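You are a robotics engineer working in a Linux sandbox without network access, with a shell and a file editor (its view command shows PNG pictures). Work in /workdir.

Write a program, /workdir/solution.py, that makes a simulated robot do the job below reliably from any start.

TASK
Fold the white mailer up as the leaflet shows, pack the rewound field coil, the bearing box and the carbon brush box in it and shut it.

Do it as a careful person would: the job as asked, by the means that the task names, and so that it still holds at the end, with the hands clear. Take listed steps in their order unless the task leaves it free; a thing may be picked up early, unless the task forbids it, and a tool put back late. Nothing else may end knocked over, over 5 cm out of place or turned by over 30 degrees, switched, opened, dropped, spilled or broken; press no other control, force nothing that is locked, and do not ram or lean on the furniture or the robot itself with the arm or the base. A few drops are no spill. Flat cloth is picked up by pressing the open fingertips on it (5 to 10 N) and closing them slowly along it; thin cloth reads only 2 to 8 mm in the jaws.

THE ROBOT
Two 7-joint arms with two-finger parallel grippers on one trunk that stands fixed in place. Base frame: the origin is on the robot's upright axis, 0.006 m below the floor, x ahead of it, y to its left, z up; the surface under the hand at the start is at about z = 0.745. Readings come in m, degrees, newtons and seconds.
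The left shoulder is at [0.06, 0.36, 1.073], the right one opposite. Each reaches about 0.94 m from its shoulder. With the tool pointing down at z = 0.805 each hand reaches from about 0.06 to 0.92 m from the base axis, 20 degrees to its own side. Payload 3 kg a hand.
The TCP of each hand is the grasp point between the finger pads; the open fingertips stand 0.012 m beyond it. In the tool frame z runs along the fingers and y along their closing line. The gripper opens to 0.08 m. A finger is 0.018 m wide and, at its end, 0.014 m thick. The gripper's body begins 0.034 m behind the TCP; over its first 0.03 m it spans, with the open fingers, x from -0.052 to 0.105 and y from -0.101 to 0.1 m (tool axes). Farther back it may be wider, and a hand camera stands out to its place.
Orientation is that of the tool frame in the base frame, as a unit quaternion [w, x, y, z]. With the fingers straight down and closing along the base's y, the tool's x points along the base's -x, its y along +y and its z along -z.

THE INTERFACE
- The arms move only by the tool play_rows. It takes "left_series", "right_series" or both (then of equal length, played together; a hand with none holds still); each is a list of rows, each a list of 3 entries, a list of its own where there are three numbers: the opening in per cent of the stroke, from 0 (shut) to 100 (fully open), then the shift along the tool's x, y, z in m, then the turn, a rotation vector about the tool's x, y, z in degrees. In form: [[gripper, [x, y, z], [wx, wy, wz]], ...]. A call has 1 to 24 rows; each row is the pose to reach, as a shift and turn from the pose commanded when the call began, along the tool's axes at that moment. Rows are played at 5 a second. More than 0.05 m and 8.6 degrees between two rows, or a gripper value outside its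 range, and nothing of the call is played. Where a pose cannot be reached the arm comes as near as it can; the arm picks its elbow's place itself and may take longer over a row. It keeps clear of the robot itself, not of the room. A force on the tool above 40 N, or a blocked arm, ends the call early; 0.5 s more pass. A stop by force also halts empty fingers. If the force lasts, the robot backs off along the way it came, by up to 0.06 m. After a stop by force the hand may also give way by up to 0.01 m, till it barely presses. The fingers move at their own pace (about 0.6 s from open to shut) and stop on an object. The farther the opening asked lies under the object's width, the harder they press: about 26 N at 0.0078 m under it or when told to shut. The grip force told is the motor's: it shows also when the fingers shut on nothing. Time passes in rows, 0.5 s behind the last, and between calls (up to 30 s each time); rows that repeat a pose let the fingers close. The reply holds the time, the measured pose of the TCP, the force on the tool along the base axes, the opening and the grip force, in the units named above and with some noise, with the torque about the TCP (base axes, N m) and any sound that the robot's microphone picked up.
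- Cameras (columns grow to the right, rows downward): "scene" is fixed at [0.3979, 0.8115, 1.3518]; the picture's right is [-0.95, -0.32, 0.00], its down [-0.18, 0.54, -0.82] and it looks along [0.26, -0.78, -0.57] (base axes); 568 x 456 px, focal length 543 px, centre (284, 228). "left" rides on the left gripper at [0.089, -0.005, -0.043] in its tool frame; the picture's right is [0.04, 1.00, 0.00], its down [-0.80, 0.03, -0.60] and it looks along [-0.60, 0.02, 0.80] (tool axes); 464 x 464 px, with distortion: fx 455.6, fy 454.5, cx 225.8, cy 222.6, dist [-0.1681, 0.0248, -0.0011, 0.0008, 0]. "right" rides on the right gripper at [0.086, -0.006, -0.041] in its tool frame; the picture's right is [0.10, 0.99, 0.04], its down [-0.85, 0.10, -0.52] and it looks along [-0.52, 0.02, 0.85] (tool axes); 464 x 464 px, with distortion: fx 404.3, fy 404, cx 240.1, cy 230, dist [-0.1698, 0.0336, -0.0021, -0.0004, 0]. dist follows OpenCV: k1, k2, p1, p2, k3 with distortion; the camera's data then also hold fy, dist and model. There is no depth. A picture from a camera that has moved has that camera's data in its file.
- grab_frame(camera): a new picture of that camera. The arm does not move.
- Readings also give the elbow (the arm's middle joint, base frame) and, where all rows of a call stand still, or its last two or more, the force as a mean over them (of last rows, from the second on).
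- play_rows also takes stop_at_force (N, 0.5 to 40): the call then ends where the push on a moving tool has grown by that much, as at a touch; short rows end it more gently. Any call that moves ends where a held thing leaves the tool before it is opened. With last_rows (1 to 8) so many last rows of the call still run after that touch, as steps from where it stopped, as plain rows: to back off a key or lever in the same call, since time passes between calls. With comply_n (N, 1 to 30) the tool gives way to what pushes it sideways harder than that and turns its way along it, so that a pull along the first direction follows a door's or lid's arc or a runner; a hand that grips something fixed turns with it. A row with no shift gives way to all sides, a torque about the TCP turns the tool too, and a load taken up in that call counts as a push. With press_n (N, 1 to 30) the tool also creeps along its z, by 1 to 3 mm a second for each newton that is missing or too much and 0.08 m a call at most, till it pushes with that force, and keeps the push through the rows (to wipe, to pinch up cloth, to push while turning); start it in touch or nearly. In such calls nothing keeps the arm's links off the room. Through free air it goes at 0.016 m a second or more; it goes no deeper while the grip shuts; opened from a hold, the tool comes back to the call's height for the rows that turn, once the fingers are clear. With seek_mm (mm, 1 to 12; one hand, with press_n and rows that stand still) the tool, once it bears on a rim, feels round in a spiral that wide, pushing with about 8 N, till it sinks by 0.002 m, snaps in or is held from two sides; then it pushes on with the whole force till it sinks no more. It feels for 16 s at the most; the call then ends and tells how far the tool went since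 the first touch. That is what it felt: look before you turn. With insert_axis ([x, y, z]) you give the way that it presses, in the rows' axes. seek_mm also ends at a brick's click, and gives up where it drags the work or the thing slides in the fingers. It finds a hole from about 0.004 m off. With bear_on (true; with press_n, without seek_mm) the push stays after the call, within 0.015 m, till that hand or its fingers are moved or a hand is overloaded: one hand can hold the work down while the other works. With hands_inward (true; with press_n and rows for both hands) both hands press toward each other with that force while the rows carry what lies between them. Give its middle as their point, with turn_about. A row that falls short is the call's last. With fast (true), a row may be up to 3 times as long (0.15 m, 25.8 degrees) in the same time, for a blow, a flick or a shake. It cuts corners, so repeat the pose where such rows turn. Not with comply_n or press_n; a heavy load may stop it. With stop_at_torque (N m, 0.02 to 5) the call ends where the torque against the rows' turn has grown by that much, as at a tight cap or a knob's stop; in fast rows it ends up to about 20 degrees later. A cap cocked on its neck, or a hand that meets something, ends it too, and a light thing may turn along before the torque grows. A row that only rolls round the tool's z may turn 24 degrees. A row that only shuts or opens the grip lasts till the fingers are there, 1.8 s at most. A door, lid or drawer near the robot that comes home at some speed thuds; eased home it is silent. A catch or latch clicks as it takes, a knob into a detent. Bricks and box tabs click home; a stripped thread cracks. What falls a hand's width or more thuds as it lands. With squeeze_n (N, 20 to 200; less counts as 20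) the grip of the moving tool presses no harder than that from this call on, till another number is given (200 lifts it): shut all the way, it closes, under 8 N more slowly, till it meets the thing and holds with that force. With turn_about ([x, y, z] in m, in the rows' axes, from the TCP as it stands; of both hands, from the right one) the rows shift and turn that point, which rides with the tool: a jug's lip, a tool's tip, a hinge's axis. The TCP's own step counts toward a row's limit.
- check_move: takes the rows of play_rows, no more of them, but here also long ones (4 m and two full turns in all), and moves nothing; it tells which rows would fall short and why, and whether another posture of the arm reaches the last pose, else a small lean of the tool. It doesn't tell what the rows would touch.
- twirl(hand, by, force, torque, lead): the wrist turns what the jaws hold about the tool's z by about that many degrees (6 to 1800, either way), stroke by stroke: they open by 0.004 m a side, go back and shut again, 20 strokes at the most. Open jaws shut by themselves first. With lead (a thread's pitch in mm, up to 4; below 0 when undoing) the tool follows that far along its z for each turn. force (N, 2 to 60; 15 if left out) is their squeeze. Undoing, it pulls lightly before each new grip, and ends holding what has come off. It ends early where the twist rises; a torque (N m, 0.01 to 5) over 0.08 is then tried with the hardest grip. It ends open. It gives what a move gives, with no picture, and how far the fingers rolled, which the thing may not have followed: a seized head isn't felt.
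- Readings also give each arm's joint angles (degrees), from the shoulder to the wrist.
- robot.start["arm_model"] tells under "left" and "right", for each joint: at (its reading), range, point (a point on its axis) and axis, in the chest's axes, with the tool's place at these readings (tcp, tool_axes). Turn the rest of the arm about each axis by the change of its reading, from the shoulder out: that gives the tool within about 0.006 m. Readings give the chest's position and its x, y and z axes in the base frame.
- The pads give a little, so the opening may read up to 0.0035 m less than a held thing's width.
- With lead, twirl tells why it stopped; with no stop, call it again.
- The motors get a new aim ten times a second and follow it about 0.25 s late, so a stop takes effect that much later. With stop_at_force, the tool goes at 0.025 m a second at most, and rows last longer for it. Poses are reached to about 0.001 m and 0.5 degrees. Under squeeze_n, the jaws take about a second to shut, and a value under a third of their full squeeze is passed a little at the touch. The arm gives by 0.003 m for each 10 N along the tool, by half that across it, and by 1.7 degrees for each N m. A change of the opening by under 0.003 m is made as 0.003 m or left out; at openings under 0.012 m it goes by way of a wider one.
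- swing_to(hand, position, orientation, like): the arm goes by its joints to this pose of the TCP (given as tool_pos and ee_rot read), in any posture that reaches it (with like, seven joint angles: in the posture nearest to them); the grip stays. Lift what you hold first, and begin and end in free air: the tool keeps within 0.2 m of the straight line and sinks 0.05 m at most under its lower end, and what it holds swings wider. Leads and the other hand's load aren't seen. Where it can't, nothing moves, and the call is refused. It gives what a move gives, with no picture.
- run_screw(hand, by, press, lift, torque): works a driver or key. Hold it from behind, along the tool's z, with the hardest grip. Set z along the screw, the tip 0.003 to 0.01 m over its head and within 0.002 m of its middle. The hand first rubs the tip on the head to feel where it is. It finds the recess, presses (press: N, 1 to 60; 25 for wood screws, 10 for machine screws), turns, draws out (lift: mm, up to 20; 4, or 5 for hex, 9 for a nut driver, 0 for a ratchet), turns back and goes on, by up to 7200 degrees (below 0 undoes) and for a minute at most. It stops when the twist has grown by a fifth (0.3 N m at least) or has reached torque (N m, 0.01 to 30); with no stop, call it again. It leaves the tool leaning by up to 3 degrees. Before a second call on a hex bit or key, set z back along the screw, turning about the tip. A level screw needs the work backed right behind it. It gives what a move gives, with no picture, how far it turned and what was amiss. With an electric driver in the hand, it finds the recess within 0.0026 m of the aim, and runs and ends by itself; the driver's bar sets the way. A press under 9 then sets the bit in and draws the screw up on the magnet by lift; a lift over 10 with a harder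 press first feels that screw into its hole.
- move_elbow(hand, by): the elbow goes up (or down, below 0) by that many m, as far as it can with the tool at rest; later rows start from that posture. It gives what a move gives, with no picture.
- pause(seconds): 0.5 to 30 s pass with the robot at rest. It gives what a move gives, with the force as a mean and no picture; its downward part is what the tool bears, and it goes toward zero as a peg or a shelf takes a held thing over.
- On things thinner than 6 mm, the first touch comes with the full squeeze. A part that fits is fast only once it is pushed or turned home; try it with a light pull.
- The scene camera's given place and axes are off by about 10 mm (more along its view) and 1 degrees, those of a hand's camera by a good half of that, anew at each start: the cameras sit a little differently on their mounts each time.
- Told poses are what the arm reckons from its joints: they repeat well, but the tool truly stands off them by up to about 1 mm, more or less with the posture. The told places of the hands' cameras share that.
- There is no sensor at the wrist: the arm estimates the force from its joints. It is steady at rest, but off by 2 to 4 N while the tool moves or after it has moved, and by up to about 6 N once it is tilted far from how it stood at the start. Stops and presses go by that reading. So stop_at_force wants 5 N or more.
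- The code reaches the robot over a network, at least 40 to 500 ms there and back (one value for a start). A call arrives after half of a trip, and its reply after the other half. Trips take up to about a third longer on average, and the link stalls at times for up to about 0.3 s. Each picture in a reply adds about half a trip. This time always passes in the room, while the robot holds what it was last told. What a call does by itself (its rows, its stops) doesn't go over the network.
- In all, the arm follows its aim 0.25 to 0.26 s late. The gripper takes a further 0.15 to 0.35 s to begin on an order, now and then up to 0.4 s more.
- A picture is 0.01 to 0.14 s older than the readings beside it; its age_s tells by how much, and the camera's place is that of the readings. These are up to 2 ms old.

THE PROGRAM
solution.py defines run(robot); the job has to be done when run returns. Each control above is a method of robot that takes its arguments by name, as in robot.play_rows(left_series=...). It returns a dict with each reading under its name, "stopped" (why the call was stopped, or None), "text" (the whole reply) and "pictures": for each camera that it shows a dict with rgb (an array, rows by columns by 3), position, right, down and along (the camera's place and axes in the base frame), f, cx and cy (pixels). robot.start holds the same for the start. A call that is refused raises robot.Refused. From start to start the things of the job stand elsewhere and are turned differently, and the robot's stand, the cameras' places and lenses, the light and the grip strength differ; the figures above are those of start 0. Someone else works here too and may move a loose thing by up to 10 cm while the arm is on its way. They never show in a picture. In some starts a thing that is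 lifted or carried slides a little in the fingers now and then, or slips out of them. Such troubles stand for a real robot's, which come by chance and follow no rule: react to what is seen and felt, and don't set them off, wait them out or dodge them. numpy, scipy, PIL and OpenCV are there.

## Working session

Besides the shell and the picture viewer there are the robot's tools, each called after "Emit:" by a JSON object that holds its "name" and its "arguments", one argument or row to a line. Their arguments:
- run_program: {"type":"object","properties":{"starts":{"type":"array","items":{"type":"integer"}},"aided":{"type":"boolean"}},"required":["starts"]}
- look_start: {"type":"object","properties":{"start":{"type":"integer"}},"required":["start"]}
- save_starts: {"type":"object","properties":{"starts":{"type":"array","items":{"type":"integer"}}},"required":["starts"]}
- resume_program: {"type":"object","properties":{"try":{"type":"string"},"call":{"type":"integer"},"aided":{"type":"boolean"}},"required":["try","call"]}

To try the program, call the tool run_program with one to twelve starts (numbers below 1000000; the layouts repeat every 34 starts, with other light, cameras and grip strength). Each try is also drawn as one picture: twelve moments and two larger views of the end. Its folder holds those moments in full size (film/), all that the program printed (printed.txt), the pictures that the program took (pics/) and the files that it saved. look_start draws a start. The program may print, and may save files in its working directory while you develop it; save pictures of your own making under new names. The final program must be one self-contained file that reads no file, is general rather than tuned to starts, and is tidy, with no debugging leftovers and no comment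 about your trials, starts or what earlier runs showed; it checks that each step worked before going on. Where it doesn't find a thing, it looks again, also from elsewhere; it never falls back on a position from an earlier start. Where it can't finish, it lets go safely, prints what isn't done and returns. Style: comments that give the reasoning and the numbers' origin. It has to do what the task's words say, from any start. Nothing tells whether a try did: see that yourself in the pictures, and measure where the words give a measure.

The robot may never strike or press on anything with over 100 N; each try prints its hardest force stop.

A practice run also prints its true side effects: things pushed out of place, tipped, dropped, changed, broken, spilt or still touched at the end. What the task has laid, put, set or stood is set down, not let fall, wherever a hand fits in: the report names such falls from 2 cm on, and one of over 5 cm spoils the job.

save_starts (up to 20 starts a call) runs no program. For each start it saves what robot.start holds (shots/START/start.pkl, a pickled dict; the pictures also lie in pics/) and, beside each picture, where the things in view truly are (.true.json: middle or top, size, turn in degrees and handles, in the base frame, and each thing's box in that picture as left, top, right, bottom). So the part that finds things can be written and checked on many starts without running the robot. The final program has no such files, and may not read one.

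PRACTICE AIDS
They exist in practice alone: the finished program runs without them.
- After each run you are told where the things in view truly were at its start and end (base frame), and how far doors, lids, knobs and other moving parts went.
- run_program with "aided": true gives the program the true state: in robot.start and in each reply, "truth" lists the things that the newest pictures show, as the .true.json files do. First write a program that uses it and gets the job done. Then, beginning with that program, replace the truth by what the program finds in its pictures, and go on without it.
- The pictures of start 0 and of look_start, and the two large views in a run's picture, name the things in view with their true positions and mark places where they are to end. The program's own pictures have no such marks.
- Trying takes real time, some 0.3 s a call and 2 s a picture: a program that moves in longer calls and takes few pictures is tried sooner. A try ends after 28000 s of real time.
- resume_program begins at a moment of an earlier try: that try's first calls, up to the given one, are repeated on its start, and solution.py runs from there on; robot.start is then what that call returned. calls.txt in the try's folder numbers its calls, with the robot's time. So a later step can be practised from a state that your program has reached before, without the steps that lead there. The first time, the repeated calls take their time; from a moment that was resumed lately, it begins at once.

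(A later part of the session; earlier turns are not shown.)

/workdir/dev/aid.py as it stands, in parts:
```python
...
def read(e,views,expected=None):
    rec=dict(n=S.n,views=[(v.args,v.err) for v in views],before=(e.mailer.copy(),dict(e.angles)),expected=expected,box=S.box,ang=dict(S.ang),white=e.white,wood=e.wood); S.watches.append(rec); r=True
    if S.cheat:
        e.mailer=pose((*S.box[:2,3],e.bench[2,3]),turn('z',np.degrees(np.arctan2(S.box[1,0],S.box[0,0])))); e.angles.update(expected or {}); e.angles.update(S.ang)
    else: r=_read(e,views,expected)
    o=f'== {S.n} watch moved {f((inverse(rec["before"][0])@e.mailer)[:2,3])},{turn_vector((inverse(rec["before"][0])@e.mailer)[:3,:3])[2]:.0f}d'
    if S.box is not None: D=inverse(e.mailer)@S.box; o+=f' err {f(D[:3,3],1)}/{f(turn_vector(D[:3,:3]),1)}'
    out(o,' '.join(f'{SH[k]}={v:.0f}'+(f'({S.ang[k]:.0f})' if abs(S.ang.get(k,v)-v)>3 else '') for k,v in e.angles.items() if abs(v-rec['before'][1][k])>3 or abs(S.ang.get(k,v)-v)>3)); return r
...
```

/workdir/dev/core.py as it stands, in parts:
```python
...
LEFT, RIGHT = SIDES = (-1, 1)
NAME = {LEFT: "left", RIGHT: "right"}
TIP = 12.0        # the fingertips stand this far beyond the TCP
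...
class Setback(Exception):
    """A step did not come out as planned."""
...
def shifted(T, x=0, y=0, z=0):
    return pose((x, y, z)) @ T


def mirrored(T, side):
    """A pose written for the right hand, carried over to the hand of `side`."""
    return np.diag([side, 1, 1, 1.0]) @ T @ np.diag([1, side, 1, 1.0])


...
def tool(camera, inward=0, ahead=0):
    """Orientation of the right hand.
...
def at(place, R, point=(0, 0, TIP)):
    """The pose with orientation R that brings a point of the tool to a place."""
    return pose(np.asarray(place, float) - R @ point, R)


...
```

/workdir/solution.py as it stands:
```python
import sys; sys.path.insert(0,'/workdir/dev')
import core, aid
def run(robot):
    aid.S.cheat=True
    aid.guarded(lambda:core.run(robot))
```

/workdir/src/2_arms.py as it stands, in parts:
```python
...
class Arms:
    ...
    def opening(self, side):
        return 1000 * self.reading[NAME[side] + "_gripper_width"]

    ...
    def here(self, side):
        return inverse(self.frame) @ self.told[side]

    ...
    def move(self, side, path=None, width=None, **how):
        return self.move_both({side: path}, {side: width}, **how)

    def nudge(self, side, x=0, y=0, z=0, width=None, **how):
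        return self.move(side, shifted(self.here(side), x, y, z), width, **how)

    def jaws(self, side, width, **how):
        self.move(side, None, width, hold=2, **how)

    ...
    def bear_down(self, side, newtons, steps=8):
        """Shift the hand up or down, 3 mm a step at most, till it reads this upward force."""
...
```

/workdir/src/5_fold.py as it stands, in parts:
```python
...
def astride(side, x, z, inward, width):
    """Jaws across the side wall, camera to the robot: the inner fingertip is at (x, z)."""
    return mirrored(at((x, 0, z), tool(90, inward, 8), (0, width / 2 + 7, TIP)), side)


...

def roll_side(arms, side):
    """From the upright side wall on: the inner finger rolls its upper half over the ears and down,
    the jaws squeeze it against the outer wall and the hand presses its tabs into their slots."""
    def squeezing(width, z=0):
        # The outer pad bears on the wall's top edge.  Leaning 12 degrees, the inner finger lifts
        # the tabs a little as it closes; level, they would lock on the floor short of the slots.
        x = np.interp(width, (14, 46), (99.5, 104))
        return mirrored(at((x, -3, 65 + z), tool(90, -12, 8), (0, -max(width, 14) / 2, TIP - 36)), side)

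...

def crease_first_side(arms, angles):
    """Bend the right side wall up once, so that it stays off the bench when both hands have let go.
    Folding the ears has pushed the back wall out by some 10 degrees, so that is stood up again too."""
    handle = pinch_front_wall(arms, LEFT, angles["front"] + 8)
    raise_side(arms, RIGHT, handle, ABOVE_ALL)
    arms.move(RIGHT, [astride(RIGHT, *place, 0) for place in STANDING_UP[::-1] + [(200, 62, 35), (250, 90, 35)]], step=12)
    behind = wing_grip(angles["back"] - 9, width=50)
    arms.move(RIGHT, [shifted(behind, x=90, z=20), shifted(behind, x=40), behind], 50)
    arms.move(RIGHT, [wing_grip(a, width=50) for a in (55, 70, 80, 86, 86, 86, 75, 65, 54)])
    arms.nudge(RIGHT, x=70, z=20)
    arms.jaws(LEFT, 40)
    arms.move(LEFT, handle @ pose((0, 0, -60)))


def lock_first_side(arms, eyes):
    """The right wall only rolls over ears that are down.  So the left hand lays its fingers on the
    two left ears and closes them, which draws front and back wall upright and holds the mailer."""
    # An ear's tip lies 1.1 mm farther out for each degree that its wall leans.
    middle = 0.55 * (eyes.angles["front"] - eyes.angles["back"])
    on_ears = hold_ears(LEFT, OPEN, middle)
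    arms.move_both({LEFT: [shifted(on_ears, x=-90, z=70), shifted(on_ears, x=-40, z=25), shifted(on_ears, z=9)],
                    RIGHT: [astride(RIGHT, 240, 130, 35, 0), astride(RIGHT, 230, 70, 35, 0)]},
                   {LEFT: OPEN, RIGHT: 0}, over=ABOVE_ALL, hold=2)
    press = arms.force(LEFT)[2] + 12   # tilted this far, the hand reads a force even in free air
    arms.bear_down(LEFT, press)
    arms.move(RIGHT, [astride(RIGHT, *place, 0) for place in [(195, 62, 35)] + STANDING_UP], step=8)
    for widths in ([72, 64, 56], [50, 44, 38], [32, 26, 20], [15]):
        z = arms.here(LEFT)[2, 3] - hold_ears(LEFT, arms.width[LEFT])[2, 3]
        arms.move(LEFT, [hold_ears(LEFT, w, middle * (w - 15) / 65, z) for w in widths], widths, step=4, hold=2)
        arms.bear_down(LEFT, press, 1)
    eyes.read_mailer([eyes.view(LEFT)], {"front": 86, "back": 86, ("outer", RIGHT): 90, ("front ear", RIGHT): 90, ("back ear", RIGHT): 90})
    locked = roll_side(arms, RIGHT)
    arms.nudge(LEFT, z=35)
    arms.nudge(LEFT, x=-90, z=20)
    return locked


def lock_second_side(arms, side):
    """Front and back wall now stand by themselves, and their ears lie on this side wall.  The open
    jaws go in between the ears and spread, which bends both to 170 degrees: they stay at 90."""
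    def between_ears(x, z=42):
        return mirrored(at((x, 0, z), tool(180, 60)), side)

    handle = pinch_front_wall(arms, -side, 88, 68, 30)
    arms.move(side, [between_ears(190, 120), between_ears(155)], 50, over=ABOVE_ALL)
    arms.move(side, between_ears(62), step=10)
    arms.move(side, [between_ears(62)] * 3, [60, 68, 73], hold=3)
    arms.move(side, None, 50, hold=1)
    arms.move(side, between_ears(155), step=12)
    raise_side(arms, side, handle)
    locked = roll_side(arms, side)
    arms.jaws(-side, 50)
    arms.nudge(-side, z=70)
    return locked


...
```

```bash
cd /workdir && cat dev/tab.py; python3 dev/tab.py 1 160 190
```

```text
import pickle,sys,glob
from core import *
d=sorted(glob.glob('/workdir/runs/*/'))[-1] if len(sys.argv)<5 else glob.glob(f'/workdir/runs/{sys.argv[4]}_*/')[0]
s=int(sys.argv[1])
for r in pickle.load(open(d+'log.pkl','rb'))['log']:
    if int(sys.argv[2])<=r['n']<=int(sys.argv[3]):
        a=r['ang']; F=panel_frames(a)['inner',s]; H=inverse(r['box'])@r['meas'][s]; w=r['w'][s]
        m=np.array([s,1]); P=lambda T,p:np.round(apply(T,p)[[0,2]]*m,1)
        print(r['n'],*(f'{a[k,s]:.1f}' for k in('outer','top','inner','front ear','back ear')),f"F{a['front']:.0f} B{a['back']:.0f}",'crease',P(F,(s*168.3,0,1.5)),'tab',P(F,(s*232,0,1.5)),'tips',P(H,(0,s*w/2,12)),P(H,(0,-s*w/2,12)),'palm',P(H,(0,0,-34)),f'w{w:.1f}')
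160 90.0 69.2 49.5 91.7 89.6 F83 B91 crease [91.6 67.4] tab [35.8 36.8] tips [58.7 51.8] [104.9  51.5] palm [82.2 97.2] w46.2
161 89.5 71.3 80.7 90.9 89.5 F83 B91 crease [92.1 67.2] tab [61.7 11.3] tips [66.1 22.8] [111.7  32.1] palm [79.6 72.1] w46.6
162 89.1 71.1 97.4 89.4 89.5 F83 B91 crease [92.6 67.3] tab [78.9  5.1] tips [81.  23.1] [108.4  28.7] palm [85.3 70.4] w28.0
163 89.6 70.7 104.0 89.7 89.6 F83 B91 crease [92.  67.3] tab [85.7  3.9] tips [85.9 24.5] [102.6  28. ] palm [84.9 70.8] w17.1
164 89.4 68.1 102.2 89.5 89.5 F83 B91 crease [92.4 67.6] tab [81.   4.9] tips [83.  25.7] [99.6 25.7] palm [91.2 71.3] w16.6
165 90.0 68.3 111.3 89.9 89.6 F83 B91 crease [91.7 67.5] tab [91.2  3.8] tips [90.2 25.6] [99.6 25.6] palm [94.8 71.2] w9.4
166 90.0 68.1 111.7 89.8 89.6 F83 B91 crease [91.7 67.5] tab [91.5  3.8] tips [90.  24.4] [99.4 24.4] palm [94.7 70. ] w9.4
167 90.0 68.0 111.6 89.8 89.6 F83 B91 crease [91.7 67.5] tab [91.3  3.8] tips [90.  24.4] [99.4 24.4] palm [94.8 70. ] w9.4
168 90.0 68.2 111.3 89.8 89.6 F83 B91 crease [91.7 67.5] tab [91.1  3.8] tips [89.8 24.4] [99.4 24.4] palm [94.7 70. ] w9.6
169 90.0 69.0 110.3 89.6 89.6 F83 B91 crease [91.7 67.4] tab [90.9  3.7] tips [89.6 24.3] [99.4 24.3] palm [94.7 69.9] w9.8
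170 89.9 69.7 109.4 89.6 89.6 F83 B91 crease [91.7 67.4] tab [90.6  3.7] tips [89.5 24.2] [99.4 24.2] palm [94.7 69.8] w9.9
171 89.9 70.1 108.8 89.6 89.6 F83 B91 crease [91.7 67.3] tab [90.4  3.6] tips [89.7 24.3] [99.6 24.2] palm [95.1 69.8] w9.9
172 89.9 69.4 109.7 89.6 89.6 F83 B91 crease [91.7 67.4] tab [90.6  3.7] tips [89.6 25.4] [99.4 25.4] palm [94.5 71. ] w9.8
173 89.5 66.3 106.1 89.5 89.5 F83 B91 crease [92.4 67.8] tab [83.4  4.7] tips [85.2 26. ] [101.4  26. ] palm [93.3 71.5] w16.2
174 90.1 66.7 113.2 89.7 89.7 F83 B91 crease [91.6 67.7] tab [91.6  4. ] tips [90.4 25.4] [99.5 25.5] palm [94.9 71. ] w9.1
175 90.1 66.8 113.2 89.7 89.7 F83 B91 crease [91.6 67.7] tab [91.7  4. ] tips [90.6 25.2] [99.7 25.2] palm [95.2 70.8] w9.1
176 90.2 66.7 113.2 89.7 89.7 F83 B91 crease [91.5 67.7] tab [91.6  4. ] tips [90.6 25.2] [99.7 25.2] palm [95.2 70.8] w9.1
177 90.1 67.1 112.8 89.7 89.7 F83 B91 crease [91.6 67.6] tab [91.6  3.9] tips [90.6 24.7] [99.9 24.7] palm [95.2 70.3] w9.3
178 90.1 67.8 112.1 89.7 89.7 F83 B91 crease [91.6 67.6] tab [91.6  3.9] tips [90.5 24.6] [99.8 24.6] palm [95.1 70.2] w9.3
179 90.0 68.6 111.4 89.6 89.6 F83 B91 crease [91.7 67.5] tab [91.7  3.8] tips [90.4 24.5] [99.7 24.5] palm [95.2 70. ] w9.3
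180 90.0 69.2 110.7 89.6 89.6 F83 B91 crease [91.6 67.4] tab [91.5  3.7] tips [90.7 24.4] [100.1  24.4] palm [95.5 70. ] w9.4
181 90.0 68.8 111.2 89.6 89.6 F83 B91 crease [91.7 67.5] tab [91.7  3.8] tips [90.1 24.9] [99.4 24.9] palm [94.6 70.5] w9.3
182 89.6 63.1 108.3 89.5 89.6 F83 B91 crease [92.4 68.1] tab [82.4  5.2] tips [84.4 26. ] [101.   25.9] palm [93.1 71.5] w16.6
183 90.1 63.6 114.3 89.7 89.7 F83 B91 crease [91.8 68. ] tab [89.6  4.4] tips [89.1 26.3] [99.7 26.3] palm [94.4 71.8] w10.6
184 90.3 63.8 113.9 89.9 89.8 F83 B91 crease [91.6 68. ] tab [89.3  4.3] tips [89.  24.9] [99.7 24.9] palm [94.4 70.4] w10.7
185 90.3 64.9 112.5 89.9 89.9 F83 B91 crease [91.5 67.9] tab [88.9  4.2] tips [88.7 24.7] [99.6 24.7] palm [94.2 70.2] w10.9
186 90.3 66.1 111.0 89.8 89.8 F83 B91 crease [91.4 67.7] tab [88.5  4.1] tips [88.4 24.6] [99.6 24.6] palm [94.2 70.2] w11.2
187 90.1 67.9 109.0 89.7 89.7 F83 B91 crease [91.6 67.5] tab [88.3  3.9] tips [88.2 24.5] [99.6 24.4] palm [94.2 70. ] w11.4
188 90.0 69.2 107.6 89.6 89.6 F83 B91 crease [91.6 67.4] tab [88.1  3.8] tips [88.  24.4] [99.5 24.3] palm [94.2 69.9] w11.5
189 89.9 68.2 109.6 89.6 89.6 F83 B91 crease [91.8 67.5] tab [89.2  3.9] tips [88.9 25.4] [99.6 25.4] palm [94.4 71. ] w10.7
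190 88.2 57.1 96.4 89.2 89.5 F83 B91 crease [94.4 68.8] tab [64.2 12.8] tips [69.8 26.8] [115.9  26.7] palm [92.9 72.3] w46.1
```

```bash
cd /workdir && grep -l "click" runs/*/out.txt; grep -B3 -A1 "click" runs/05[0-6]*/out.txt | cut -c1-170
```

```text
runs/029_start3/out.txt
runs/031_start3/out.txt
runs/052_start23/out.txt
runs/053_start23/out.txt
runs/054_start23/out.txt
runs/055_start23/out.txt
runs/052_start23/out.txt-180 go:13 R[101,2,24 F9,-5,33 g13.3] ri=110 rt=70
runs/052_start23/out.txt-181 go:15 L[-97,2,56 F-2,6,13 g8.5] lbe=64
runs/052_start23/out.txt-182 go:15 L[-98,1,55 F-4,9,14 g7.8] box 4,1,0/0,0,0 lfe=60
runs/052_start23/out.txt:   ! 183 {'heard': 'click, click'}
runs/052_start23/out.txt-183 go:15 L[-99,-1,54 F-5,8,17 g7.4] R[100,2,22 F6,-3,27 g14.3] box 4,0,0/0,0,0 ri=94 rt=86
--
runs/053_start23/out.txt-173 roll_side:10 R[99,2,24 F-2,0,2 g20.0] box 4,-2,0/0,0,0 ri=106 rt=66
runs/053_start23/out.txt-174 roll_side:7 R[98,2,23 F0,0,6 g20.9] ri=97 rt=74
runs/053_start23/out.txt-175 roll_side:8 R[100,2,24 F5,-1,9 g12.6] box 3,-2,0/0,0,0 ri=109 rt=71
runs/053_start23/out.txt:   ! 176 {'heard': 'click, click'}
runs/053_start23/out.txt-176 roll_side:9 R[100,2,23 F11,-4,28 g13.3] ri=101 rt=80
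--
runs/054_start23/out.txt-169 roll_side:2 R[98,2,30 F-2,-1,2 g16.6] box 3,-1,1/0,0,0 ri=111
runs/054_start23/out.txt-170 roll_side:7 R[97,2,24 F6,-3,24 g17.3] box 3,-1,0/0,0,0 B=83 ri=108
runs/054_start23/out.txt-171 roll_side:8 R[99,2,24 F7,-4,24 g14.0] box 2,-1,0/0,0,0 rt=72
runs/054_start23/out.txt:   ! 172 {'heard': 'click, click'}
runs/054_start23/out.txt-172 roll_side:9 R[98,2,22 F9,-5,32 g15.0] ri=98 rt=81
--
runs/054_start23/out.txt-208 roll_side:9 L[-95,2,24 F4,-9,35 g13.8] 
runs/054_start23/out.txt-209 roll_side:10 L[-98,1,25 F10,-3,0 g12.9] R[57,-64,44 F-9,3,-3 g3.0] box -5,-2,1/0,0,2 lt=72
runs/054_start23/out.txt-210 roll_side:11 L[-94,1,25 F3,-1,0 g17.0] R[60,-64,44 F-2,1,-1 g3.0] box -1,-1,0/0,0,1 li=105
runs/054_start23/out.txt:   ! 211 {'heard': 'click, click'}
runs/054_start23/out.txt-211 roll_side:7 L[-97,2,23 F6,-6,14 g17.9] box -2,-1,0/0,0,1 li=99 lt=81
--
runs/055_start23/out.txt-173 bear_down:37 R[95,3,24 F3,-1,5 g9.4] 
runs/055_start23/out.txt-174 bear_down:37 R[95,3,24 F3,-2,13 g9.7] ri=110 rt=69
runs/055_start23/out.txt-175 bear_down:37 R[95,3,24 F5,-4,21 g10.1] ri=107 rt=72
runs/055_start23/out.txt:   ! 176 {'heard': 'click, click'}
runs/055_start23/out.txt-176 bear_down:37 R[94,3,23 F5,-5,25 g11.3] ri=100 rt=80
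--
runs/055_start23/out.txt-215 roll_side:15 L[-95,3,26 F1,-1,0 g16.1] box 0,2,0/0,0,1 
runs/055_start23/out.txt-216 roll_side:16 L[-94,2,26 F1,-2,1 g9.9] box -2,2,0/0,0,1 
runs/055_start23/out.txt-217 bear_down:37 L[-94,2,26 F2,-2,6 g9.9] 
runs/055_start23/out.txt:   ! 218 {'heard': 'click, click'}
runs/055_start23/out.txt-218 bear_down:37 L[-94,3,23 F2,-1,7 g9.7] box -1,2,0/0,0,1 li=99 lt=81
```

```bash
cd /workdir && python3 dev/tab.py 1 164 180 055; python3 dev/tab.py -1 198 222 055; awk '{k=($1 ~ /^[0-9]+$/)?$1:$2; if (k+0>=198 && k+0<=222) print}' runs/055_start23/out.txt | cut -c1-120;  python3 dev/tab.py -1 208 213 054; python3 dev/tab.py 1 150 200 057_start14/../057 2>/dev/null | head -0
```

```text
164 87.6 2.8 2.7 89.3 89.1 F88 B81 crease [100.6  71.7] tab [ 97.2 135.4] tips [114.1  94.1] [114.1  94.1] palm [125.6 138.2] w0.0
165 87.7 2.8 2.7 89.3 89.1 F88 B81 crease [100.5  71.7] tab [ 96.9 135.3] tips [114.1  94.1] [114.1  94.1] palm [125.6 138.2] w0.0
166 88.4 4.1 3.6 89.4 89.2 F88 B81 crease [99.5 71.8] tab [ 92.7 135.1] tips [112.1  95.9] [157.3  87.9] palm [143.  136.7] w46.0
167 88.8 72.2 89.4 89.5 89.3 F88 B83 crease [92.9 67.2] tab [71.5  7.2] tips [75.5 23.1] [121.1  32.3] palm [89.2 72.3] w46.5
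168 88.8 66.5 96.8 89.4 89.3 F86 B83 crease [93.2 67.8] tab [73.6  7.2] tips [78.7 25.7] [105.5  31.2] palm [82.7 73.1] w27.4
169 90.0 67.3 108.6 89.6 89.6 F86 B84 crease [91.7 67.6] tab [87.2  4.1] tips [87.6 27.6] [103.2  30.8] palm [86.  73.8] w15.9
170 90.3 64.1 105.7 89.9 89.9 F86 B84 crease [91.5 67.9] tab [80.6  5.2] tips [83.8 27.8] [99.9 27.7] palm [92.1 73.3] w16.1
172 90.2 65.1 114.7 89.7 89.7 F84 B83 crease [91.6 67.8] tab [91.6  4.1] tips [91.1 26.8] [100.3  26.8] palm [95.6 72.4] w9.2
173 90.2 65.1 114.4 89.8 89.8 F84 B83 crease [91.6 67.8] tab [91.3  4.1] tips [90.7 24.1] [100.1  24.1] palm [95.3 69.7] w9.4
174 90.0 69.1 110.2 89.6 89.6 F84 B83 crease [91.6 67.4] tab [90.9  3.7] tips [90.5 23.7] [100.2  23.7] palm [95.3 69.3] w9.7
175 90.1 71.8 107.2 89.7 89.7 F84 B83 crease [91.4 67.1] tab [90.4  3.4] tips [90.1 23.5] [100.2  23.5] palm [95.1 69.1] w10.1
176 90.3 79.6 99.6 89.9 89.9 F84 B84 crease [91.  66.2] tab [90.4  2.5] tips [88.9 22.6] [100.2  22.6] palm [94.6 68.2] w11.3
177 90.3 89.2 91.2 89.9 89.9 F85 B85 crease [90.9 65.1] tab [91.6  1.4] tips [88.3 21.3] [100.   21.3] palm [94.1 66.9] w11.7
178 90.4 89.5 90.9 90.0 90.0 F86 B85 crease [90.8 65. ] tab [91.6  1.3] tips [88.2 21.3] [99.9 21.3] palm [94.  66.9] w11.7
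179 89.6 88.5 92.0 89.5 89.5 F87 B87 crease [91.6 65.2] tab [91.8  1.5] tips [90.6 23.2] [100.   23.2] palm [95.1 68.8] w9.4
180 89.5 87.1 92.2 89.5 89.5 F87 B87 crease [91.8 65.4] tab [90.4  1.7] tips [71.  25.1] [117.5  25.3] palm [94.  70.8] w46.5
198 0.1 1.0 1.1 87.5 86.1 F90 B88 crease [168.3   1.7] tab [232.    4.2] tips [255.4 -58. ] [255.4 -58. ] palm [299.9 -46.6] w0.0
199 0.1 1.0 1.1 87.5 86.1 F90 B88 crease [168.3   1.7] tab [232.    4.2] tips [200.9 -53. ] [200.9 -53. ] palm [245.4 -41.6] w0.0
200 12.7 6.2 5.5 87.4 86.1 F90 B87 crease [166.4  17.7] tab [224.4  44. ] tips [206.7  23.4] [206.7  23.4] palm [248.7  42. ] w0.0
201 90.4 6.2 4.9 90.0 90.0 F89 B88 crease [96.8 71.8] tab [ 84.1 134.2] tips [106.4  92.5] [106.4  92.5] palm [117.6 136.7] w0.0
202 90.3 11.0 4.3 89.9 89.9 F88 B88 crease [96.3 71.7] tab [ 79.2 133. ] tips [105.4  94.4] [149.9  85.8] palm [136.4 134.8] w45.3
203 90.3 99.3 53.1 89.8 89.8 F88 B88 crease [91.  63.9] tab [61.7  7.3] tips [67.5 21.7] [112.4  30.8] palm [80.8 70.9] w45.8
204 89.1 97.5 63.6 89.5 89.5 F88 B88 crease [92.2 64.2] tab [70.7  4.3] tips [76.2 22.3] [104.7  27.5] palm [82.2 69.7] w29.0
205 89.3 74.4 97.3 89.5 89.5 F88 B87 crease [92.2 66.9] tab [82.3  4. ] tips [84.7 25. ] [103.3  28.3] palm [86.  71.5] w18.9
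207 89.9 69.4 109.4 89.6 89.6 F88 B88 crease [91.7 67.4] tab [90.3  3.7] tips [89.  23.8] [105.3  23.5] palm [97.8 69.2] w16.3
208 89.9 69.3 109.5 89.6 89.6 F88 B88 crease [91.8 67.4] tab [90.3  3.7] tips [89.8 23.9] [100.8  23.8] palm [95.9 69.4] w11.0
209 89.9 69.3 109.5 89.6 89.6 F88 B88 crease [91.8 67.4] tab [90.3  3.7] tips [89.5 23.8] [100.5  23.8] palm [95.2 69.4] w11.0
210 89.9 69.3 109.4 89.6 89.6 F88 B88 crease [91.8 67.4] tab [90.2  3.7] tips [89.6 23.9] [100.4  23.8] palm [95.4 69.4] w10.8
211 89.9 69.4 109.4 89.6 89.6 F88 B88 crease [91.7 67.4] tab [90.3  3.7] tips [89.5 23.8] [100.1  23.6] palm [95.4 69.3] w10.6
212 89.9 69.4 109.4 89.6 89.6 F88 B88 crease [91.7 67.4] tab [90.3  3.7] tips [89.8 23.8] [100.1  23.6] palm [95.6 69.3] w10.3
213 89.9 69.5 109.3 89.6 89.6 F88 B88 crease [91.7 67.4] tab [90.3  3.7] tips [89.8 23.8] [100.1  23.6] palm [95.6 69.3] w10.3
214 89.9 69.3 109.4 89.6 89.6 F88 B87 crease [91.8 67.4] tab [90.2  3.7] tips [89.4 24.5] [100.4  24.4] palm [95.4 70.1] w11.0
215 89.9 69.3 109.4 89.6 89.6 F88 B88 crease [91.8 67.4] tab [90.2  3.7] tips [89.6 25.6] [105.7  25.5] palm [97.9 71.1] w16.1
216 89.9 69.2 109.7 89.6 89.6 F88 B88 crease [91.8 67.4] tab [90.4  3.7] tips [89.8 26.1] [99.7 26.1] palm [94.9 71.7] w9.9
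217 89.9 69.2 109.7 89.6 89.6 F88 B88 crease [91.8 67.4] tab [90.4  3.7] tips [90.2 25.4] [100.1  25.3] palm [95.4 70.9] w9.9
218 89.7 81.2 99.2 89.5 89.5 F88 B88 crease [91.6 66.1] tab [91.7  2.4] tips [90.7 22.6] [100.4  22.6] palm [95.8 68.2] w9.7
219 89.7 81.2 99.2 89.5 89.6 F88 B88 crease [91.6 66.1] tab [91.7  2.4] tips [90.6 22.7] [100.3  22.6] palm [95.7 68.2] w9.7
220 89.6 86.7 93.5 89.5 89.5 F88 B89 crease [91.7 65.4] tab [91.4  1.7] tips [90.5 21.8] [100.2  21.8] palm [95.6 67.4] w9.7
221 89.6 89.7 90.7 89.5 89.5 F88 B89 crease [91.6 65.1] tab [91.6  1.4] tips [90.3 21.4] [100.2  21.4] palm [95.5 67. ] w9.9
222 89.7 89.9 90.5 89.5 89.6 F88 B89 crease [91.5 65. ] tab [91.6  1.3] tips [90.1 21.4] [100.   21.4] palm [95.3 67. ] w9.9
198 raise_side:72 R[68,-64,77 F0,2,-4 g3.0] box 0,1,47/1,10,1 
199 raise_side:73 L[-205,1,30 F2,-1,0 g0.0] 
200 raise_side:74 R[62,-63,44 F1,0,-1 g3.0] box -1,2,4/2,1,1 li=6 lt=6 lo=13
201 raise_side:77 L[-104,0,93 F-1,0,1 g0.0] box 0,1,0/0,0,1 lbe=90 lo=90 lfe=90
202 roll_side:5 L[-124,1,93 F0,0,0 g45.3] box 0,2,1/0,1,1 lt=11
203 roll_side:7 L[-88,3,27 F1,-1,2 g45.8] box -1,1,0/0,0,1 li=53 lt=99
204 roll_side:9 L[-92,3,28 F8,-3,0 g29.0] R[59,-63,44 F-7,3,-2 g3.0] box -5,2,2/0,1,2 li=64
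205 roll_side:9 L[-96,2,30 F8,-2,2 g18.9] box -5,1,2/0,1,2 li=97 lt=74
   ! 206 {'stopped': 'stopped in row 3 (left hand): the held thing left the tool; the commanded pose is now the measured
207 roll_side:15 L[-95,2,26 F1,-1,0 g16.3] R[62,-63,43 F-1,1,-1 g3.0] box -1,3,1/0,1,1 li=109 lt=69
208 roll_side:16 L[-94,2,26 F2,-2,0 g11.0] box -2,2,1/0,1,1 
209 bear_down:37 L[-94,2,24 F3,-3,3 g11.0] box -2,3,0/0,0,1 
210 bear_down:37 L[-94,2,24 F1,-2,10 g10.8] box -2,2,0/0,0,1 
211 bear_down:37 L[-93,2,24 F-1,-4,18 g10.6] 
212 bear_down:37 L[-93,2,24 F-2,-5,26 g10.3] box -1,2,0/0,0,1 
213 bear_down:37 L[-93,2,24 F-1,-8,31 g10.3] 
214 roll_side:18 L[-94,2,26 F2,-2,-1 g11.0] box -2,3,1/1,0,1 
215 roll_side:15 L[-95,3,26 F1,-1,0 g16.1] box 0,2,0/0,0,1 
216 roll_side:16 L[-94,2,26 F1,-2,1 g9.9] box -2,2,0/0,0,1 
217 bear_down:37 L[-94,2,26 F2,-2,6 g9.9] 
   ! 218 {'heard': 'click, click'}
218 bear_down:37 L[-94,3,23 F2,-1,7 g9.7] box -1,2,0/0,0,1 li=99 lt=81
219 bear_down:37 L[-94,3,23 F0,-1,15 g9.7] 
220 bear_down:37 L[-94,2,22 F-1,-3,21 g9.7] li=94 lt=87
221 bear_down:37 L[-94,2,22 F-3,-4,28 g9.9] li=91 lt=90
222 bear_down:37 L[-93,2,22 F-3,-4,31 g9.9] 
208 90.4 68.8 110.0 90.0 90.0 F88 B88 crease [91.2 67.4] tab [90.3  3.7] tips [89.8 22.2] [103.4  24.8] palm [88.1 68.3] w13.8
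209 89.9 72.5 107.6 89.6 89.6 F88 B87 crease [91.6 67.1] tab [91.6  3.4] tips [90.9 22.8] [103.6  25.4] palm [88.  68.7] w12.9
210 89.8 74.7 104.6 89.6 89.6 F88 B88 crease [91.7 66.8] tab [90.7  3.1] tips [89.8 23.3] [106.4  26.8] palm [88.7 69.7] w17.0
211 89.7 81.4 99.0 89.5 89.5 F88 B88 crease [91.6 66.1] tab [91.7  2.4] tips [90.8 21.3] [108.3  24.9] palm [90.2 67.7] w17.9
212 89.7 82.5 97.8 89.5 89.5 F88 B89 crease [91.6 65.9] tab [91.6  2.2] tips [91.4 21.3] [104.2  23.9] palm [88.6 67.2] w13.1
213 89.6 94.9 85.5 89.5 89.5 F88 B89 crease [91.7 64.5] tab [91.7  0.8] tips [91. 20.] [103.8  22.6] palm [88.1 65.9] w13.1
```

```bash
cd /workdir && sed -i "s|glob.glob(f'/workdir/runs/{sys.argv\[4\]}_\*/')\[0\]|glob.glob(f'/workdir/runs/{sys.argv[4]}*/')[0]|" dev/tab.py && python3 dev/tab.py 1 166 192 057_start14; awk '{k=($1 ~ /^[0-9]+$/)?$1:$2; if (k+0>=160 && k+0<=192) print}' runs/057_start14/out.txt | cut -c1-120; grep -h "roll_side\|vdie" runs/0[345]*/out.txt | grep -E "[lr]t=(8[0-9]|9[0-9]|1[0-9][0-9])" | cut -c1-150
```

```text
166 90.3 7.4 5.9 89.8 89.8 F92 B92 crease [96.8 71.7] tab [ 81.8 133.7] tips [104.6  94.3] [104.6  94.3] palm [115.6 138.5] w0.0
168 90.4 13.4 3.3 90.0 90.0 F92 B92 crease [95.9 71.6] tab [ 77.2 132.5] tips [103.1  94.8] [148.3  86.7] palm [133.9 135.6] w45.9
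169 90.1 68.3 48.6 89.7 89.7 F91 B91 crease [91.6 67.5] tab [34.8 38.6] tips [59.3 53.2] [105.3  52.8] palm [82.8 98.6] w46.0
170 89.9 69.0 83.5 89.6 89.6 F91 B91 crease [91.8 67.4] tab [62.3 11. ] tips [66.9 23.1] [112.   32.4] palm [80.1 72.4] w46.0
171 89.3 69.9 100.9 89.5 89.5 F91 B91 crease [92.4 67.4] tab [81.5  4.7] tips [82.7 23.5] [109.8  29. ] palm [87.  70.9] w27.6
172 89.7 69.5 106.8 89.6 89.6 F91 B91 crease [92.  67.4] tab [87.5  3.9] tips [87.1 25.5] [102.8  28.7] palm [85.8 71.7] w16.1
173 89.4 67.7 103.6 89.5 89.5 F87 B91 crease [92.4 67.6] tab [82.1  4.8] tips [83.7 25.6] [99.5 25.6] palm [91.7 71.1] w15.8
174 90.0 69.0 111.0 89.6 89.6 F87 B91 crease [91.7 67.4] tab [91.7  3.7] tips [89.9 25.6] [99.2 25.6] palm [94.5 71.2] w9.3
175 90.0 68.9 111.1 89.6 89.6 F87 B91 crease [91.7 67.4] tab [91.7  3.7] tips [90.2 24.3] [99.5 24.3] palm [95.  69.9] w9.3
176 90.0 68.8 111.2 89.6 89.6 F87 B91 crease [91.7 67.5] tab [91.7  3.8] tips [90.1 24.2] [99.4 24.2] palm [94.9 69.8] w9.3
177 90.0 68.6 111.3 89.6 89.6 F87 B91 crease [91.7 67.5] tab [91.6  3.8] tips [90.1 24.2] [99.4 24.2] palm [94.9 69.7] w9.3
178 90.0 68.6 111.4 89.6 89.6 F87 B91 crease [91.7 67.5] tab [91.7  3.8] tips [90.1 24.2] [99.4 24.2] palm [94.9 69.7] w9.3
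179 90.0 68.6 111.4 89.6 89.6 F87 B91 crease [91.7 67.5] tab [91.7  3.8] tips [90.1 24.3] [99.4 24.2] palm [95.  69.7] w9.3
180 90.0 68.4 111.6 89.6 89.6 F87 B91 crease [91.7 67.5] tab [91.7  3.8] tips [90.1 25. ] [99.4 25. ] palm [94.6 70.6] w9.3
181 89.6 66.3 106.1 89.5 89.6 F87 B91 crease [92.2 67.8] tab [83.4  4.7] tips [84.3 25.9] [100.6  25.9] palm [92.4 71.5] w16.3
182 90.1 67.5 112.4 89.7 89.7 F86 B91 crease [91.6 67.6] tab [91.6  3.9] tips [90.1 25.9] [99.3 25.9] palm [94.5 71.5] w9.2
183 90.1 67.6 112.4 89.7 89.7 F86 B91 crease [91.6 67.6] tab [91.7  3.9] tips [90.6 24.7] [99.8 24.7] palm [95.2 70.3] w9.2
184 90.1 67.5 112.4 89.7 89.7 F86 B91 crease [91.6 67.6] tab [91.6  3.9] tips [90.6 24.6] [99.8 24.6] palm [95.2 70.2] w9.2
185 90.1 67.5 112.5 89.7 89.7 F86 B91 crease [91.6 67.6] tab [91.7  3.9] tips [90.5 24.5] [99.7 24.5] palm [95.1 70.1] w9.2
186 90.1 67.4 112.5 89.7 89.7 F86 B91 crease [91.6 67.6] tab [91.6  3.9] tips [90.5 24.5] [99.7 24.5] palm [95.2 70. ] w9.2
187 90.1 67.4 112.5 89.7 89.7 F86 B91 crease [91.6 67.6] tab [91.6  3.9] tips [90.5 24.4] [99.7 24.4] palm [95.2 69.9] w9.2
188 90.1 67.1 112.8 89.7 89.7 F87 B91 crease [91.6 67.6] tab [91.6  3.9] tips [89.9 25.4] [99.1 25.4] palm [94.3 70.9] w9.2
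189 89.8 66.4 107.3 89.6 89.6 F87 B91 crease [92.  67.7] tab [84.8  4.5] tips [85.7 25.9] [102.   25.8] palm [94.1 71.3] w16.3
190 90.1 67.1 112.8 89.7 89.7 F86 B91 crease [91.6 67.6] tab [91.6  3.9] tips [89.5 25.9] [98.8 25.9] palm [94.2 71.5] w9.3
191 90.1 67.1 112.8 89.7 89.7 F86 B91 crease [91.6 67.6] tab [91.6  3.9] tips [90.1 24.5] [99.3 24.5] palm [94.8 70. ] w9.2
192 90.1 68.0 110.6 89.6 89.6 F86 B91 crease [91.6 67.5] tab [90.1  3.9] tips [89.1 24.4] [99.4 24.3] palm [94.6 69.9] w10.3
160 bear_down:38 L[-96,0,72 F-4,0,14 g79.6] 
161 lock_first_side:79 R[104,0,94 F2,-2,2 g0.0] rfe=93 rt=6 ri=5 ro=91 rbe=93
162 lock_first_side:82 L[-96,0,69 F-4,0,12 g55.9] F=74 B=73
163 lock_first_side:82 L[-96,1,65 F-5,-1,13 g37.4] rfe=90 F=83 rbe=90 B=81
164 lock_first_side:82 L[-95,1,60 F-5,-2,16 g19.1] F=91 B=90
165 bear_down:38 L[-95,1,60 F-5,-2,15 g19.1] 
166 lock_first_side:82 L[-95,1,58 F-3,0,14 g14.9] box 0,0,0/0,0,0 rw=-4
== 167 watch moved 0,0,0d err 0.0,0.0,-0.2/0.0,0.0,0.0 F=92 B=92 rfe=90 rbe=90 rw=-4 ro=90 rt=7 ri=6
168 roll_side:33 R[125,1,92 F-2,-2,3 g45.9] box 0,0,1/0,0,0 rt=13
169 roll_side:35 R[81,0,53 F0,0,6 g46.0] box -1,0,-1/0,0,0 rt=68 ri=49 rw=-1
170 roll_side:37 R[89,2,27 F-3,-2,1 g46.0] ri=84
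171 roll_side:39 R[96,2,28 F-6,-1,0 g27.6] box 0,0,1/0,0,0 ri=101
172 roll_side:39 R[98,3,30 F-5,-3,-1 g16.1] box 3,0,2/0,0,0 ri=107 lfe=66 lbe=70
173 roll_side:45 R[95,2,26 F0,-1,1 g15.8] box 4,0,1/0,0,0 ri=104 F=87
174 roll_side:46 R[97,2,26 F2,-1,1 g9.3] box 2,0,0/0,0,0 ri=111
175 bear_down:38 R[97,2,24 F4,-3,3 g9.3] box 2,0,-1/0,0,0 
176 bear_down:38 R[97,2,24 F6,-4,11 g9.3] 
177 bear_down:38 R[97,2,24 F7,-5,16 g9.3] 
178 bear_down:38 L[-95,1,57 F-4,3,9 g14.9] R[97,2,24 F9,-7,23 g9.3] 
179 bear_down:38 R[97,2,24 F11,-10,32 g9.3] 
180 roll_side:48 R[97,2,26 F2,-1,0 g9.3] box 2,0,0/0,0,0 
181 roll_side:45 R[94,2,26 F-1,-2,0 g16.3] ri=106
182 roll_side:46 R[96,2,26 F1,-2,-1 g9.2] box 1,0,0/0,0,0 ri=112
183 bear_down:38 R[96,2,24 F3,-2,1 g9.2] box 1,0,-1/0,0,0 
184 bear_down:38 R[96,2,24 F4,-3,9 g9.2] 
185 bear_down:38 R[96,2,24 F7,-8,17 g9.2] 
186 bear_down:38 R[96,2,24 F7,-8,23 g9.2] 
187 bear_down:38 R[96,2,24 F9,-10,30 g9.2] 
188 roll_side:48 R[95,2,26 F3,0,-1 g9.2] box 1,0,0/0,0,0 
189 roll_side:45 R[95,2,26 F1,1,-1 g16.3] ri=107
190 roll_side:46 R[95,2,26 F1,-1,0 g9.3] ri=113
191 bear_down:38 R[95,3,24 F1,-2,1 g9.2] box 1,0,-1/0,0,0 
192 bear_down:38 R[95,3,24 F0,-4,9 g10.3] 
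176 roll_side:9 R[100,2,23 F11,-4,28 g13.3] ri=101 rt=80
201 roll_side:0 L[-86,1,37 F3,-2,3 g46.0] box 1,1,0/0,0,0 li=43 lt=100 lfe=90
172 roll_side:9 R[98,2,22 F9,-5,32 g15.0] ri=98 rt=81
198 roll_side:0 L[-90,2,26 F1,-1,2 g46.5] box -1,-2,0/0,0,1 li=57 lt=99
211 roll_side:7 L[-97,2,23 F6,-6,14 g17.9] box -2,-1,0/0,0,1 li=99 lt=81
213 roll_side:9 L[-95,2,22 F7,-7,28 g13.1] li=86 lt=95
203 roll_side:7 L[-88,3,27 F1,-1,2 g45.8] box -1,1,0/0,0,1 li=53 lt=99
150 roll_side:7 L[-98,-1,54 F-6,-2,12 g15.4] R[90,3,27 F5,0,1 g45.4] box -90,6,-1/0,0,-1 rbe=84 ri=10 rt=133 ro=3 B=58 rfe=84 lfe=71
151 roll_side:9 R[95,2,28 F-1,1,0 g26.9] rbe=72 rt=113 ro=-0 rfe=69
152 roll_side:9 R[99,2,30 F-4,1,0 g15.8] rt=110
153 roll_side:15 R[94,1,27 F0,-1,0 g15.8] box -89,5,-1/0,0,-2 rt=100 ro=5
163 roll_side:18 R[95,1,26 F0,3,-1 g7.7] ri=9 rt=99 ro=5
174 roll_side:18 R[94,1,26 F-1,0,-2 g5.1] ri=9 rt=99 ro=5
185 roll_side:18 R[95,2,26 F0,0,-1 g10.2] ri=9 rt=97 ro=4
186 roll_side:19 R[97,2,26 F1,0,-1 g45.4] rt=117 ro=7 rfe=74
```

```bash
cd /workdir && python3 dev/tab.py 1 190 199 057_start14; awk '{k=($1 ~ /^[0-9]+$/)?$1:$2; if (k+0>=190 && k+0<=199) print}' runs/057_start14/out.txt | cut -c1-120; python3 dev/tab.py -1 199 204 053;  python3 dev/tab.py -1 196 200 054; ls runs/057_start14; cat runs/055_start23/solution.py 2>/dev/null | head -20
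```

```text
190 90.1 67.1 112.8 89.7 89.7 F86 B91 crease [91.6 67.6] tab [91.6  3.9] tips [89.5 25.9] [98.8 25.9] palm [94.2 71.5] w9.3
191 90.1 67.1 112.8 89.7 89.7 F86 B91 crease [91.6 67.6] tab [91.6  3.9] tips [90.1 24.5] [99.3 24.5] palm [94.8 70. ] w9.2
192 90.1 68.0 110.6 89.6 89.6 F86 B91 crease [91.6 67.5] tab [90.1  3.9] tips [89.1 24.4] [99.4 24.3] palm [94.6 69.9] w10.3
193 90.0 68.9 109.5 89.6 89.6 F86 B91 crease [91.7 67.4] tab [89.9  3.8] tips [89.  24.3] [99.3 24.2] palm [94.5 69.8] w10.3
194 89.9 69.3 109.0 89.6 89.6 F86 B91 crease [91.8 67.4] tab [89.8  3.7] tips [88.9 24.3] [99.4 24.2] palm [94.6 69.8] w10.5
195 89.9 69.4 109.3 89.6 89.6 F86 B91 crease [91.7 67.4] tab [90.2  3.7] tips [89.8 24.2] [99.5 24.1] palm [95.  69.7] w9.7
196 90.0 68.9 111.1 89.6 89.6 F86 B91 crease [91.7 67.4] tab [91.7  3.7] tips [89.8 25.2] [99.1 25.2] palm [94.5 70.8] w9.3
197 88.0 60.8 94.2 89.3 89.5 F87 B91 crease [94.4 68.5] tab [65.5 11.7] tips [70.9 26.8] [117.3  26.8] palm [94.1 72.4] w46.4
198 50.1 39.7 67.2 83.9 88.3 F87 B92 crease [138.8  57. ] tab [80.1 81.9] tips [69.5 95.6] [115.9  95.6] palm [ 92.7 141.2] w46.4
199 50.0 38.9 66.1 70.5 67.7 F69 B64 crease [138.9  56.9] tab [81.2 83.9] tips [69.6 96.1] [116.   96.1] palm [ 92.8 141.7] w46.4
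190 roll_side:46 R[95,2,26 F1,-1,0 g9.3] ri=113
191 bear_down:38 R[95,3,24 F1,-2,1 g9.2] box 1,0,-1/0,0,0 
192 bear_down:38 R[95,3,24 F0,-4,9 g10.3] 
193 bear_down:38 R[95,3,24 F3,-6,16 g10.3] ri=110
194 bear_down:38 R[95,3,24 F4,-8,23 g10.5] 
195 bear_down:38 R[95,3,24 F6,-10,31 g9.7] 
196 roll_side:48 R[95,2,26 F1,-3,-2 g9.3] box 1,0,0/0,0,0 
197 roll_side:49 R[95,2,26 F-1,-1,0 g46.4] box 1,0,-1/0,0,0 rt=61 ri=94 ro=88
198 roll_side:50 R[95,2,96 F-1,-2,0 g46.4] box 2,0,0/0,0,0 rfe=84 rt=40 ri=67 ro=50
199 lock_first_side:86 L[-95,0,88 F-1,1,0 g15.0] box 2,0,-1/0,0,0 rfe=70 F=69 rbe=68 lfe=64 B=64 lbe=66
199 89.5 5.4 4.5 89.5 89.5 F89 B87 crease [98.  71.8] tab [ 87.6 134.6] tips [108.6  92.2] [108.6  92.2] palm [119.7 136.4] w0.0
200 89.8 10.1 4.1 89.6 89.6 F88 B87 crease [97.1 71.7] tab [ 81.6 133.5] tips [106.6  95.1] [151.3  86.9] palm [137.4 135.8] w45.5
201 90.3 99.5 43.4 89.9 89.9 F88 B88 crease [91.  63.8] tab [52.8 12.8] tips [66.9 33.6] [112.5  39. ] palm [84.2 81.5] w46.0
202 90.1 98.9 38.3 89.7 89.7 F88 B88 crease [91.2 63.9] tab [48.  17.1] tips [59.9 32. ] [120.6  39.8] palm [84.4 81.1] w61.2
203 90.1 98.9 38.2 89.7 89.7 F88 B88 crease [91.2 63.9] tab [47.9 17.2] tips [59.9 32.1] [120.6  39.9] palm [84.4 81.2] w61.2
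204 90.1 98.9 37.9 89.7 89.7 F88 B88 crease [91.2 63.9] tab [47.6 17.4] tips [59.6 32.3] [120.3  39.9] palm [84.2 81.3] w61.2
196 89.2 5.1 4.2 89.5 89.5 F88 B88 crease [98.4 71.8] tab [ 89.  134.8] tips [109.6  92. ] [109.6  92. ] palm [120.4 136.3] w0.0
197 89.5 9.6 4.1 89.5 89.5 F88 B87 crease [97.5 71.7] tab [ 82.9 133.7] tips [107.8  94. ] [153.2  85.9] palm [138.6 134.8] w46.2
198 90.2 99.2 57.0 89.8 89.8 F88 B88 crease [91.1 63.9] tab [65.6  5.5] tips [70.9 20.7] [116.4  30.2] palm [84.1 70. ] w46.5
199 89.1 97.4 63.8 89.5 89.5 F88 B88 crease [92.2 64.2] tab [70.8  4.3] tips [75.9 22.1] [104.7  27.6] palm [81.7 69.6] w29.4
200 89.5 71.6 102.3 89.5 89.5 F88 B87 crease [92.1 67.2] tab [84.8  3.9] tips [86.3 24.7] [103.5  28. ] palm [86.4 71.1] w17.5
calls.txt
film
film.png
log.pkl
out.txt
pics
printed.txt
solution.py
import sys; sys.path.insert(0,'/workdir/dev')
import core, aid
def run(robot):
    aid.S.cheat=True
    j=aid.resume(robot,'050_start23',155)
    aid.guarded(lambda:j.do(6,9))
```

```bash
cd /workdir && python3 - <<'E'
import re
p='src/5_fold.py'; s=open(p).read()
a=s.index('def roll_side'); b=s.index('def crease_first_side')
s=s[:a]+'''def squeezing(side, width, z=0):
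    """The outer pad is at the side wall's top edge.  Leaning 12 degrees, the inner finger lifts
    the tabs a little as it closes; level, they would jam on the floor short of their slots."""
    x = np.interp(width, (14, 46), (99.5, 104))
    return mirrored(at((x, -3, 65 + z), tool(90, -12, 8), (0, -max(width, 14) / 2, TIP - 36)), side)


def roll_over(arms, side):
    """From the upright side wall on: the inner finger rolls its upper half over the ears and down."""
    arms.move(side, [astride(side, 95, 97, 10, w) for w in (5, 15, 30, 46)], [15, 30, 46, 46])
    over = [astride(side, *place, 46) for place in ((80, 101, 5), (62, 92, 0), (52, 73, 0), (52, 50, 0))]
    if arms.move(side, over, step=5, stop_at_force=22):
        raise Setback(f"the {NAME[side]} side wall does not go over its ears")
    arms.move(side, squeezing(side, 46, 1), step=6)


def press_tabs_home(arms, side):
    """The palm flattens the wall's narrow top, so that the tabs will bear on the floor and stay
    where the jaws push them.  With the jaws off again, all of the palm's push goes into the tabs."""
    arms.clicked = False
    arms.bear_down(side, 25)
    arms.move(side, squeezing(side, 46), step=4)
    for widths in ([38, 32, 27], [23, 19, 16]):
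        arms.move(side, [squeezing(side, w) for w in widths], widths, hold=2)
    level = mirrored(at((95, 2, 26), tool(90, 0, 8)), side)
    for _ in range(3):
        if not arms.clicked:
            arms.move(side, level, 16, step=4, hold=1)
            arms.jaws(side, 3)
            arms.jaws(side, 16)
            arms.bear_down(side, 31)
    arms.jaws(side, 46)
    arms.nudge(side, z=70)
    return arms.clicked


'''+s[b:]
s=s.replace('''    locked = roll_side(arms, RIGHT)
    arms.nudge(LEFT, z=35)
    arms.nudge(LEFT, x=-90, z=20)
    return locked
''','''    roll_over(arms, RIGHT)
    arms.move(LEFT, [shifted(arms.here(LEFT), z=35), shifted(arms.here(LEFT), x=-90, z=55)])
    return press_tabs_home(arms, RIGHT)
''').replace('''    locked = roll_side(arms, side)
''','''    roll_over(arms, side)
    locked = press_tabs_home(arms, side)
''')
open(p,'w').write(s)
p='dev/aid.py'; s=open(p).read()
s=s.replace('''g{a.opening(s):.1f}]\'''','''g{a.opening(s):.1f}'+(f'/{g:.0f}N' if (g:=a.reading[NAME[s]+'_gripper_force'])>1.5 else '')+']\'''')
open(p,'w').write(s)
E
./res 057_start14 152 6 7
```

```text
(no output)
```

Emit:
{"name": "resume_program", "arguments": {
  "try": "057_start14",
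  "call": 152,
  "aided": true
}}

```text
start 14: the program ran to its end; ended at 473 s after 67 calls; force stops 0; side effects: none; picture: runs/058_start14/film.png
truly, at the start (base frame, m): white mailer middle [0.563, 0.042, 0.748], turned -65.0 degrees; rewound field coil middle [0.783, -0.068, 0.756], turned 136.0 degrees; white mailer inside top [0.567, 0.044, 0.749], turned -65.0 degrees; bearing box middle [0.547, 0.369, 0.754], turned 136.0 degrees; carbon brush box middle [0.647, -0.248, 0.755], turned 66.0 degrees; white mailer left lid wing middle [0.684, 0.221, 0.748], turned to 0.0 degrees (shut 90.0, open 0.0); white mailer left back ear middle [0.594, 0.192, 0.748], turned to 0.0 degrees (shut 90.0, open 0.0); white mailer left inner wall middle [0.479, 0.222, 0.748], turned to 0.0 degrees (shut 90.0, open 0.0); white mailer left wall top middle [0.493, 0.191, 0.748], turned to 0.0 degrees (shut 90.0, open 0.0); white mailer left outer wall middle [0.508, 0.16, 0.748], turned to 0.0 degrees (shut 90.0, open 0.0); white mailer lid middle [0.73, 0.12, 0.748], turned to -0.0 degrees (shut 90.0, open 0.0); white mailer back wall middle [0.648, 0.082, 0.748], turned to -0.0 degrees (shut 90.0, open 0.0); white mailer tuck flap middle [0.81, 0.158, 0.748], turned to -0.0 degrees (shut 90.0, open 0.0); white mailer right front ear middle [0.532, -0.108, 0.748], turned to -0.0 degrees (shut 90.0, open 0.0); white mailer right inner wall middle [0.648, -0.138, 0.748], turned to 0.0 degrees (shut 90.0, open 0.0); white mailer right wall top middle [0.633, -0.107, 0.748], turned to 0.0 degrees (shut 90.0, open 0.0)
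truly, at the end (base frame, m): white mailer middle [0.548, -0.011, 0.748], turned -92.0 degrees; rewound field coil middle [0.748, -0.361, 0.756], turned 180.0 degrees; white mailer inside top [0.552, -0.011, 0.749], turned -92.0 degrees; bearing box middle [0.547, 0.407, 0.754], turned -179.0 degrees; carbon brush box middle [0.624, -0.428, 0.755], turned -1.0 degrees; white mailer left lid wing middle [0.663, 0.095, 0.862], turned to 1.2 degrees (shut 90.0, open 0.0); white mailer right lid wing middle [0.655, -0.126, 0.861], turned to -1.4 degrees (shut 90.0, open 0.0); white mailer tuck flap middle [0.694, -0.017, 0.941], turned to -0.0 degrees (shut 90.0, open 0.0); white mailer right inner wall middle [0.544, -0.119, 0.816], turned to 56.7 degrees (shut 90.0, open 0.0); white mailer right wall top middle [0.543, -0.148, 0.801], turned to 49.5 degrees (shut 90.0, open 0.0); white mailer lid middle [0.659, -0.016, 0.861], turned to 0.1 degrees (shut 90.0, open 0.0); white mailer right front ear middle [0.496, -0.113, 0.786], turned to 71.3 degrees (shut 90.0, open 0.0); white mailer left front ear middle [0.504, 0.095, 0.785], turned to 69.7 degrees (shut 90.0, open 0.0); white mailer right back ear middle [0.594, -0.118, 0.786], turned to 69.7 degrees (shut 90.0, open 0.0); white mailer left back ear middle [0.602, 0.091, 0.786], turned to 70.8 degrees (shut 90.0, open 0.0); white mailer right outer wall middle [0.544, -0.129, 0.773], turned to 51.3 degrees (shut 90.0, open 0.0)
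truly, parts that move: white mailer left lid wing turns from 90 (shut) to 0 (open) degrees: 0 at the start, 0 to 1.3 on the way, 1.2 at the end; white mailer left back ear turns from 90 (shut) to 0 (open) degrees: 0 at the start, 0 to 142.4 on the way, 70.8 at the end; white mailer left inner wall turns from 90 (shut) to 0 (open) degrees: 0 at the start, 0 to 3.5 on the way, 0.8 at the end; white mailer left wall top turns from 90 (shut) to 0 (open) degrees: 0 at the start, -0.1 to 3.9 on the way, 0.6 at the end; white mailer left outer wall turns from 90 (shut) to 0 (open) degrees: 0 at the start, -0.8 to 4.1 on the way, 0.2 at the end; white mailer lid turns from 90 (shut) to 0 (open) degrees: -0 at the start, -0.3 to 5.7 on the way, 0.1 at the end; white mailer back wall turns from 90 (shut) to 0 (open) degrees: -0 at the start, -0 to 91.2 on the way, 66.4 at the end; white mailer tuck flap turns from 90 (shut) to 0 (open) degrees: -0 at the start, -0 to -0 on the way, -0 at the end
lock1, attempt 1: it did not stay folded
unfinished lock1
```

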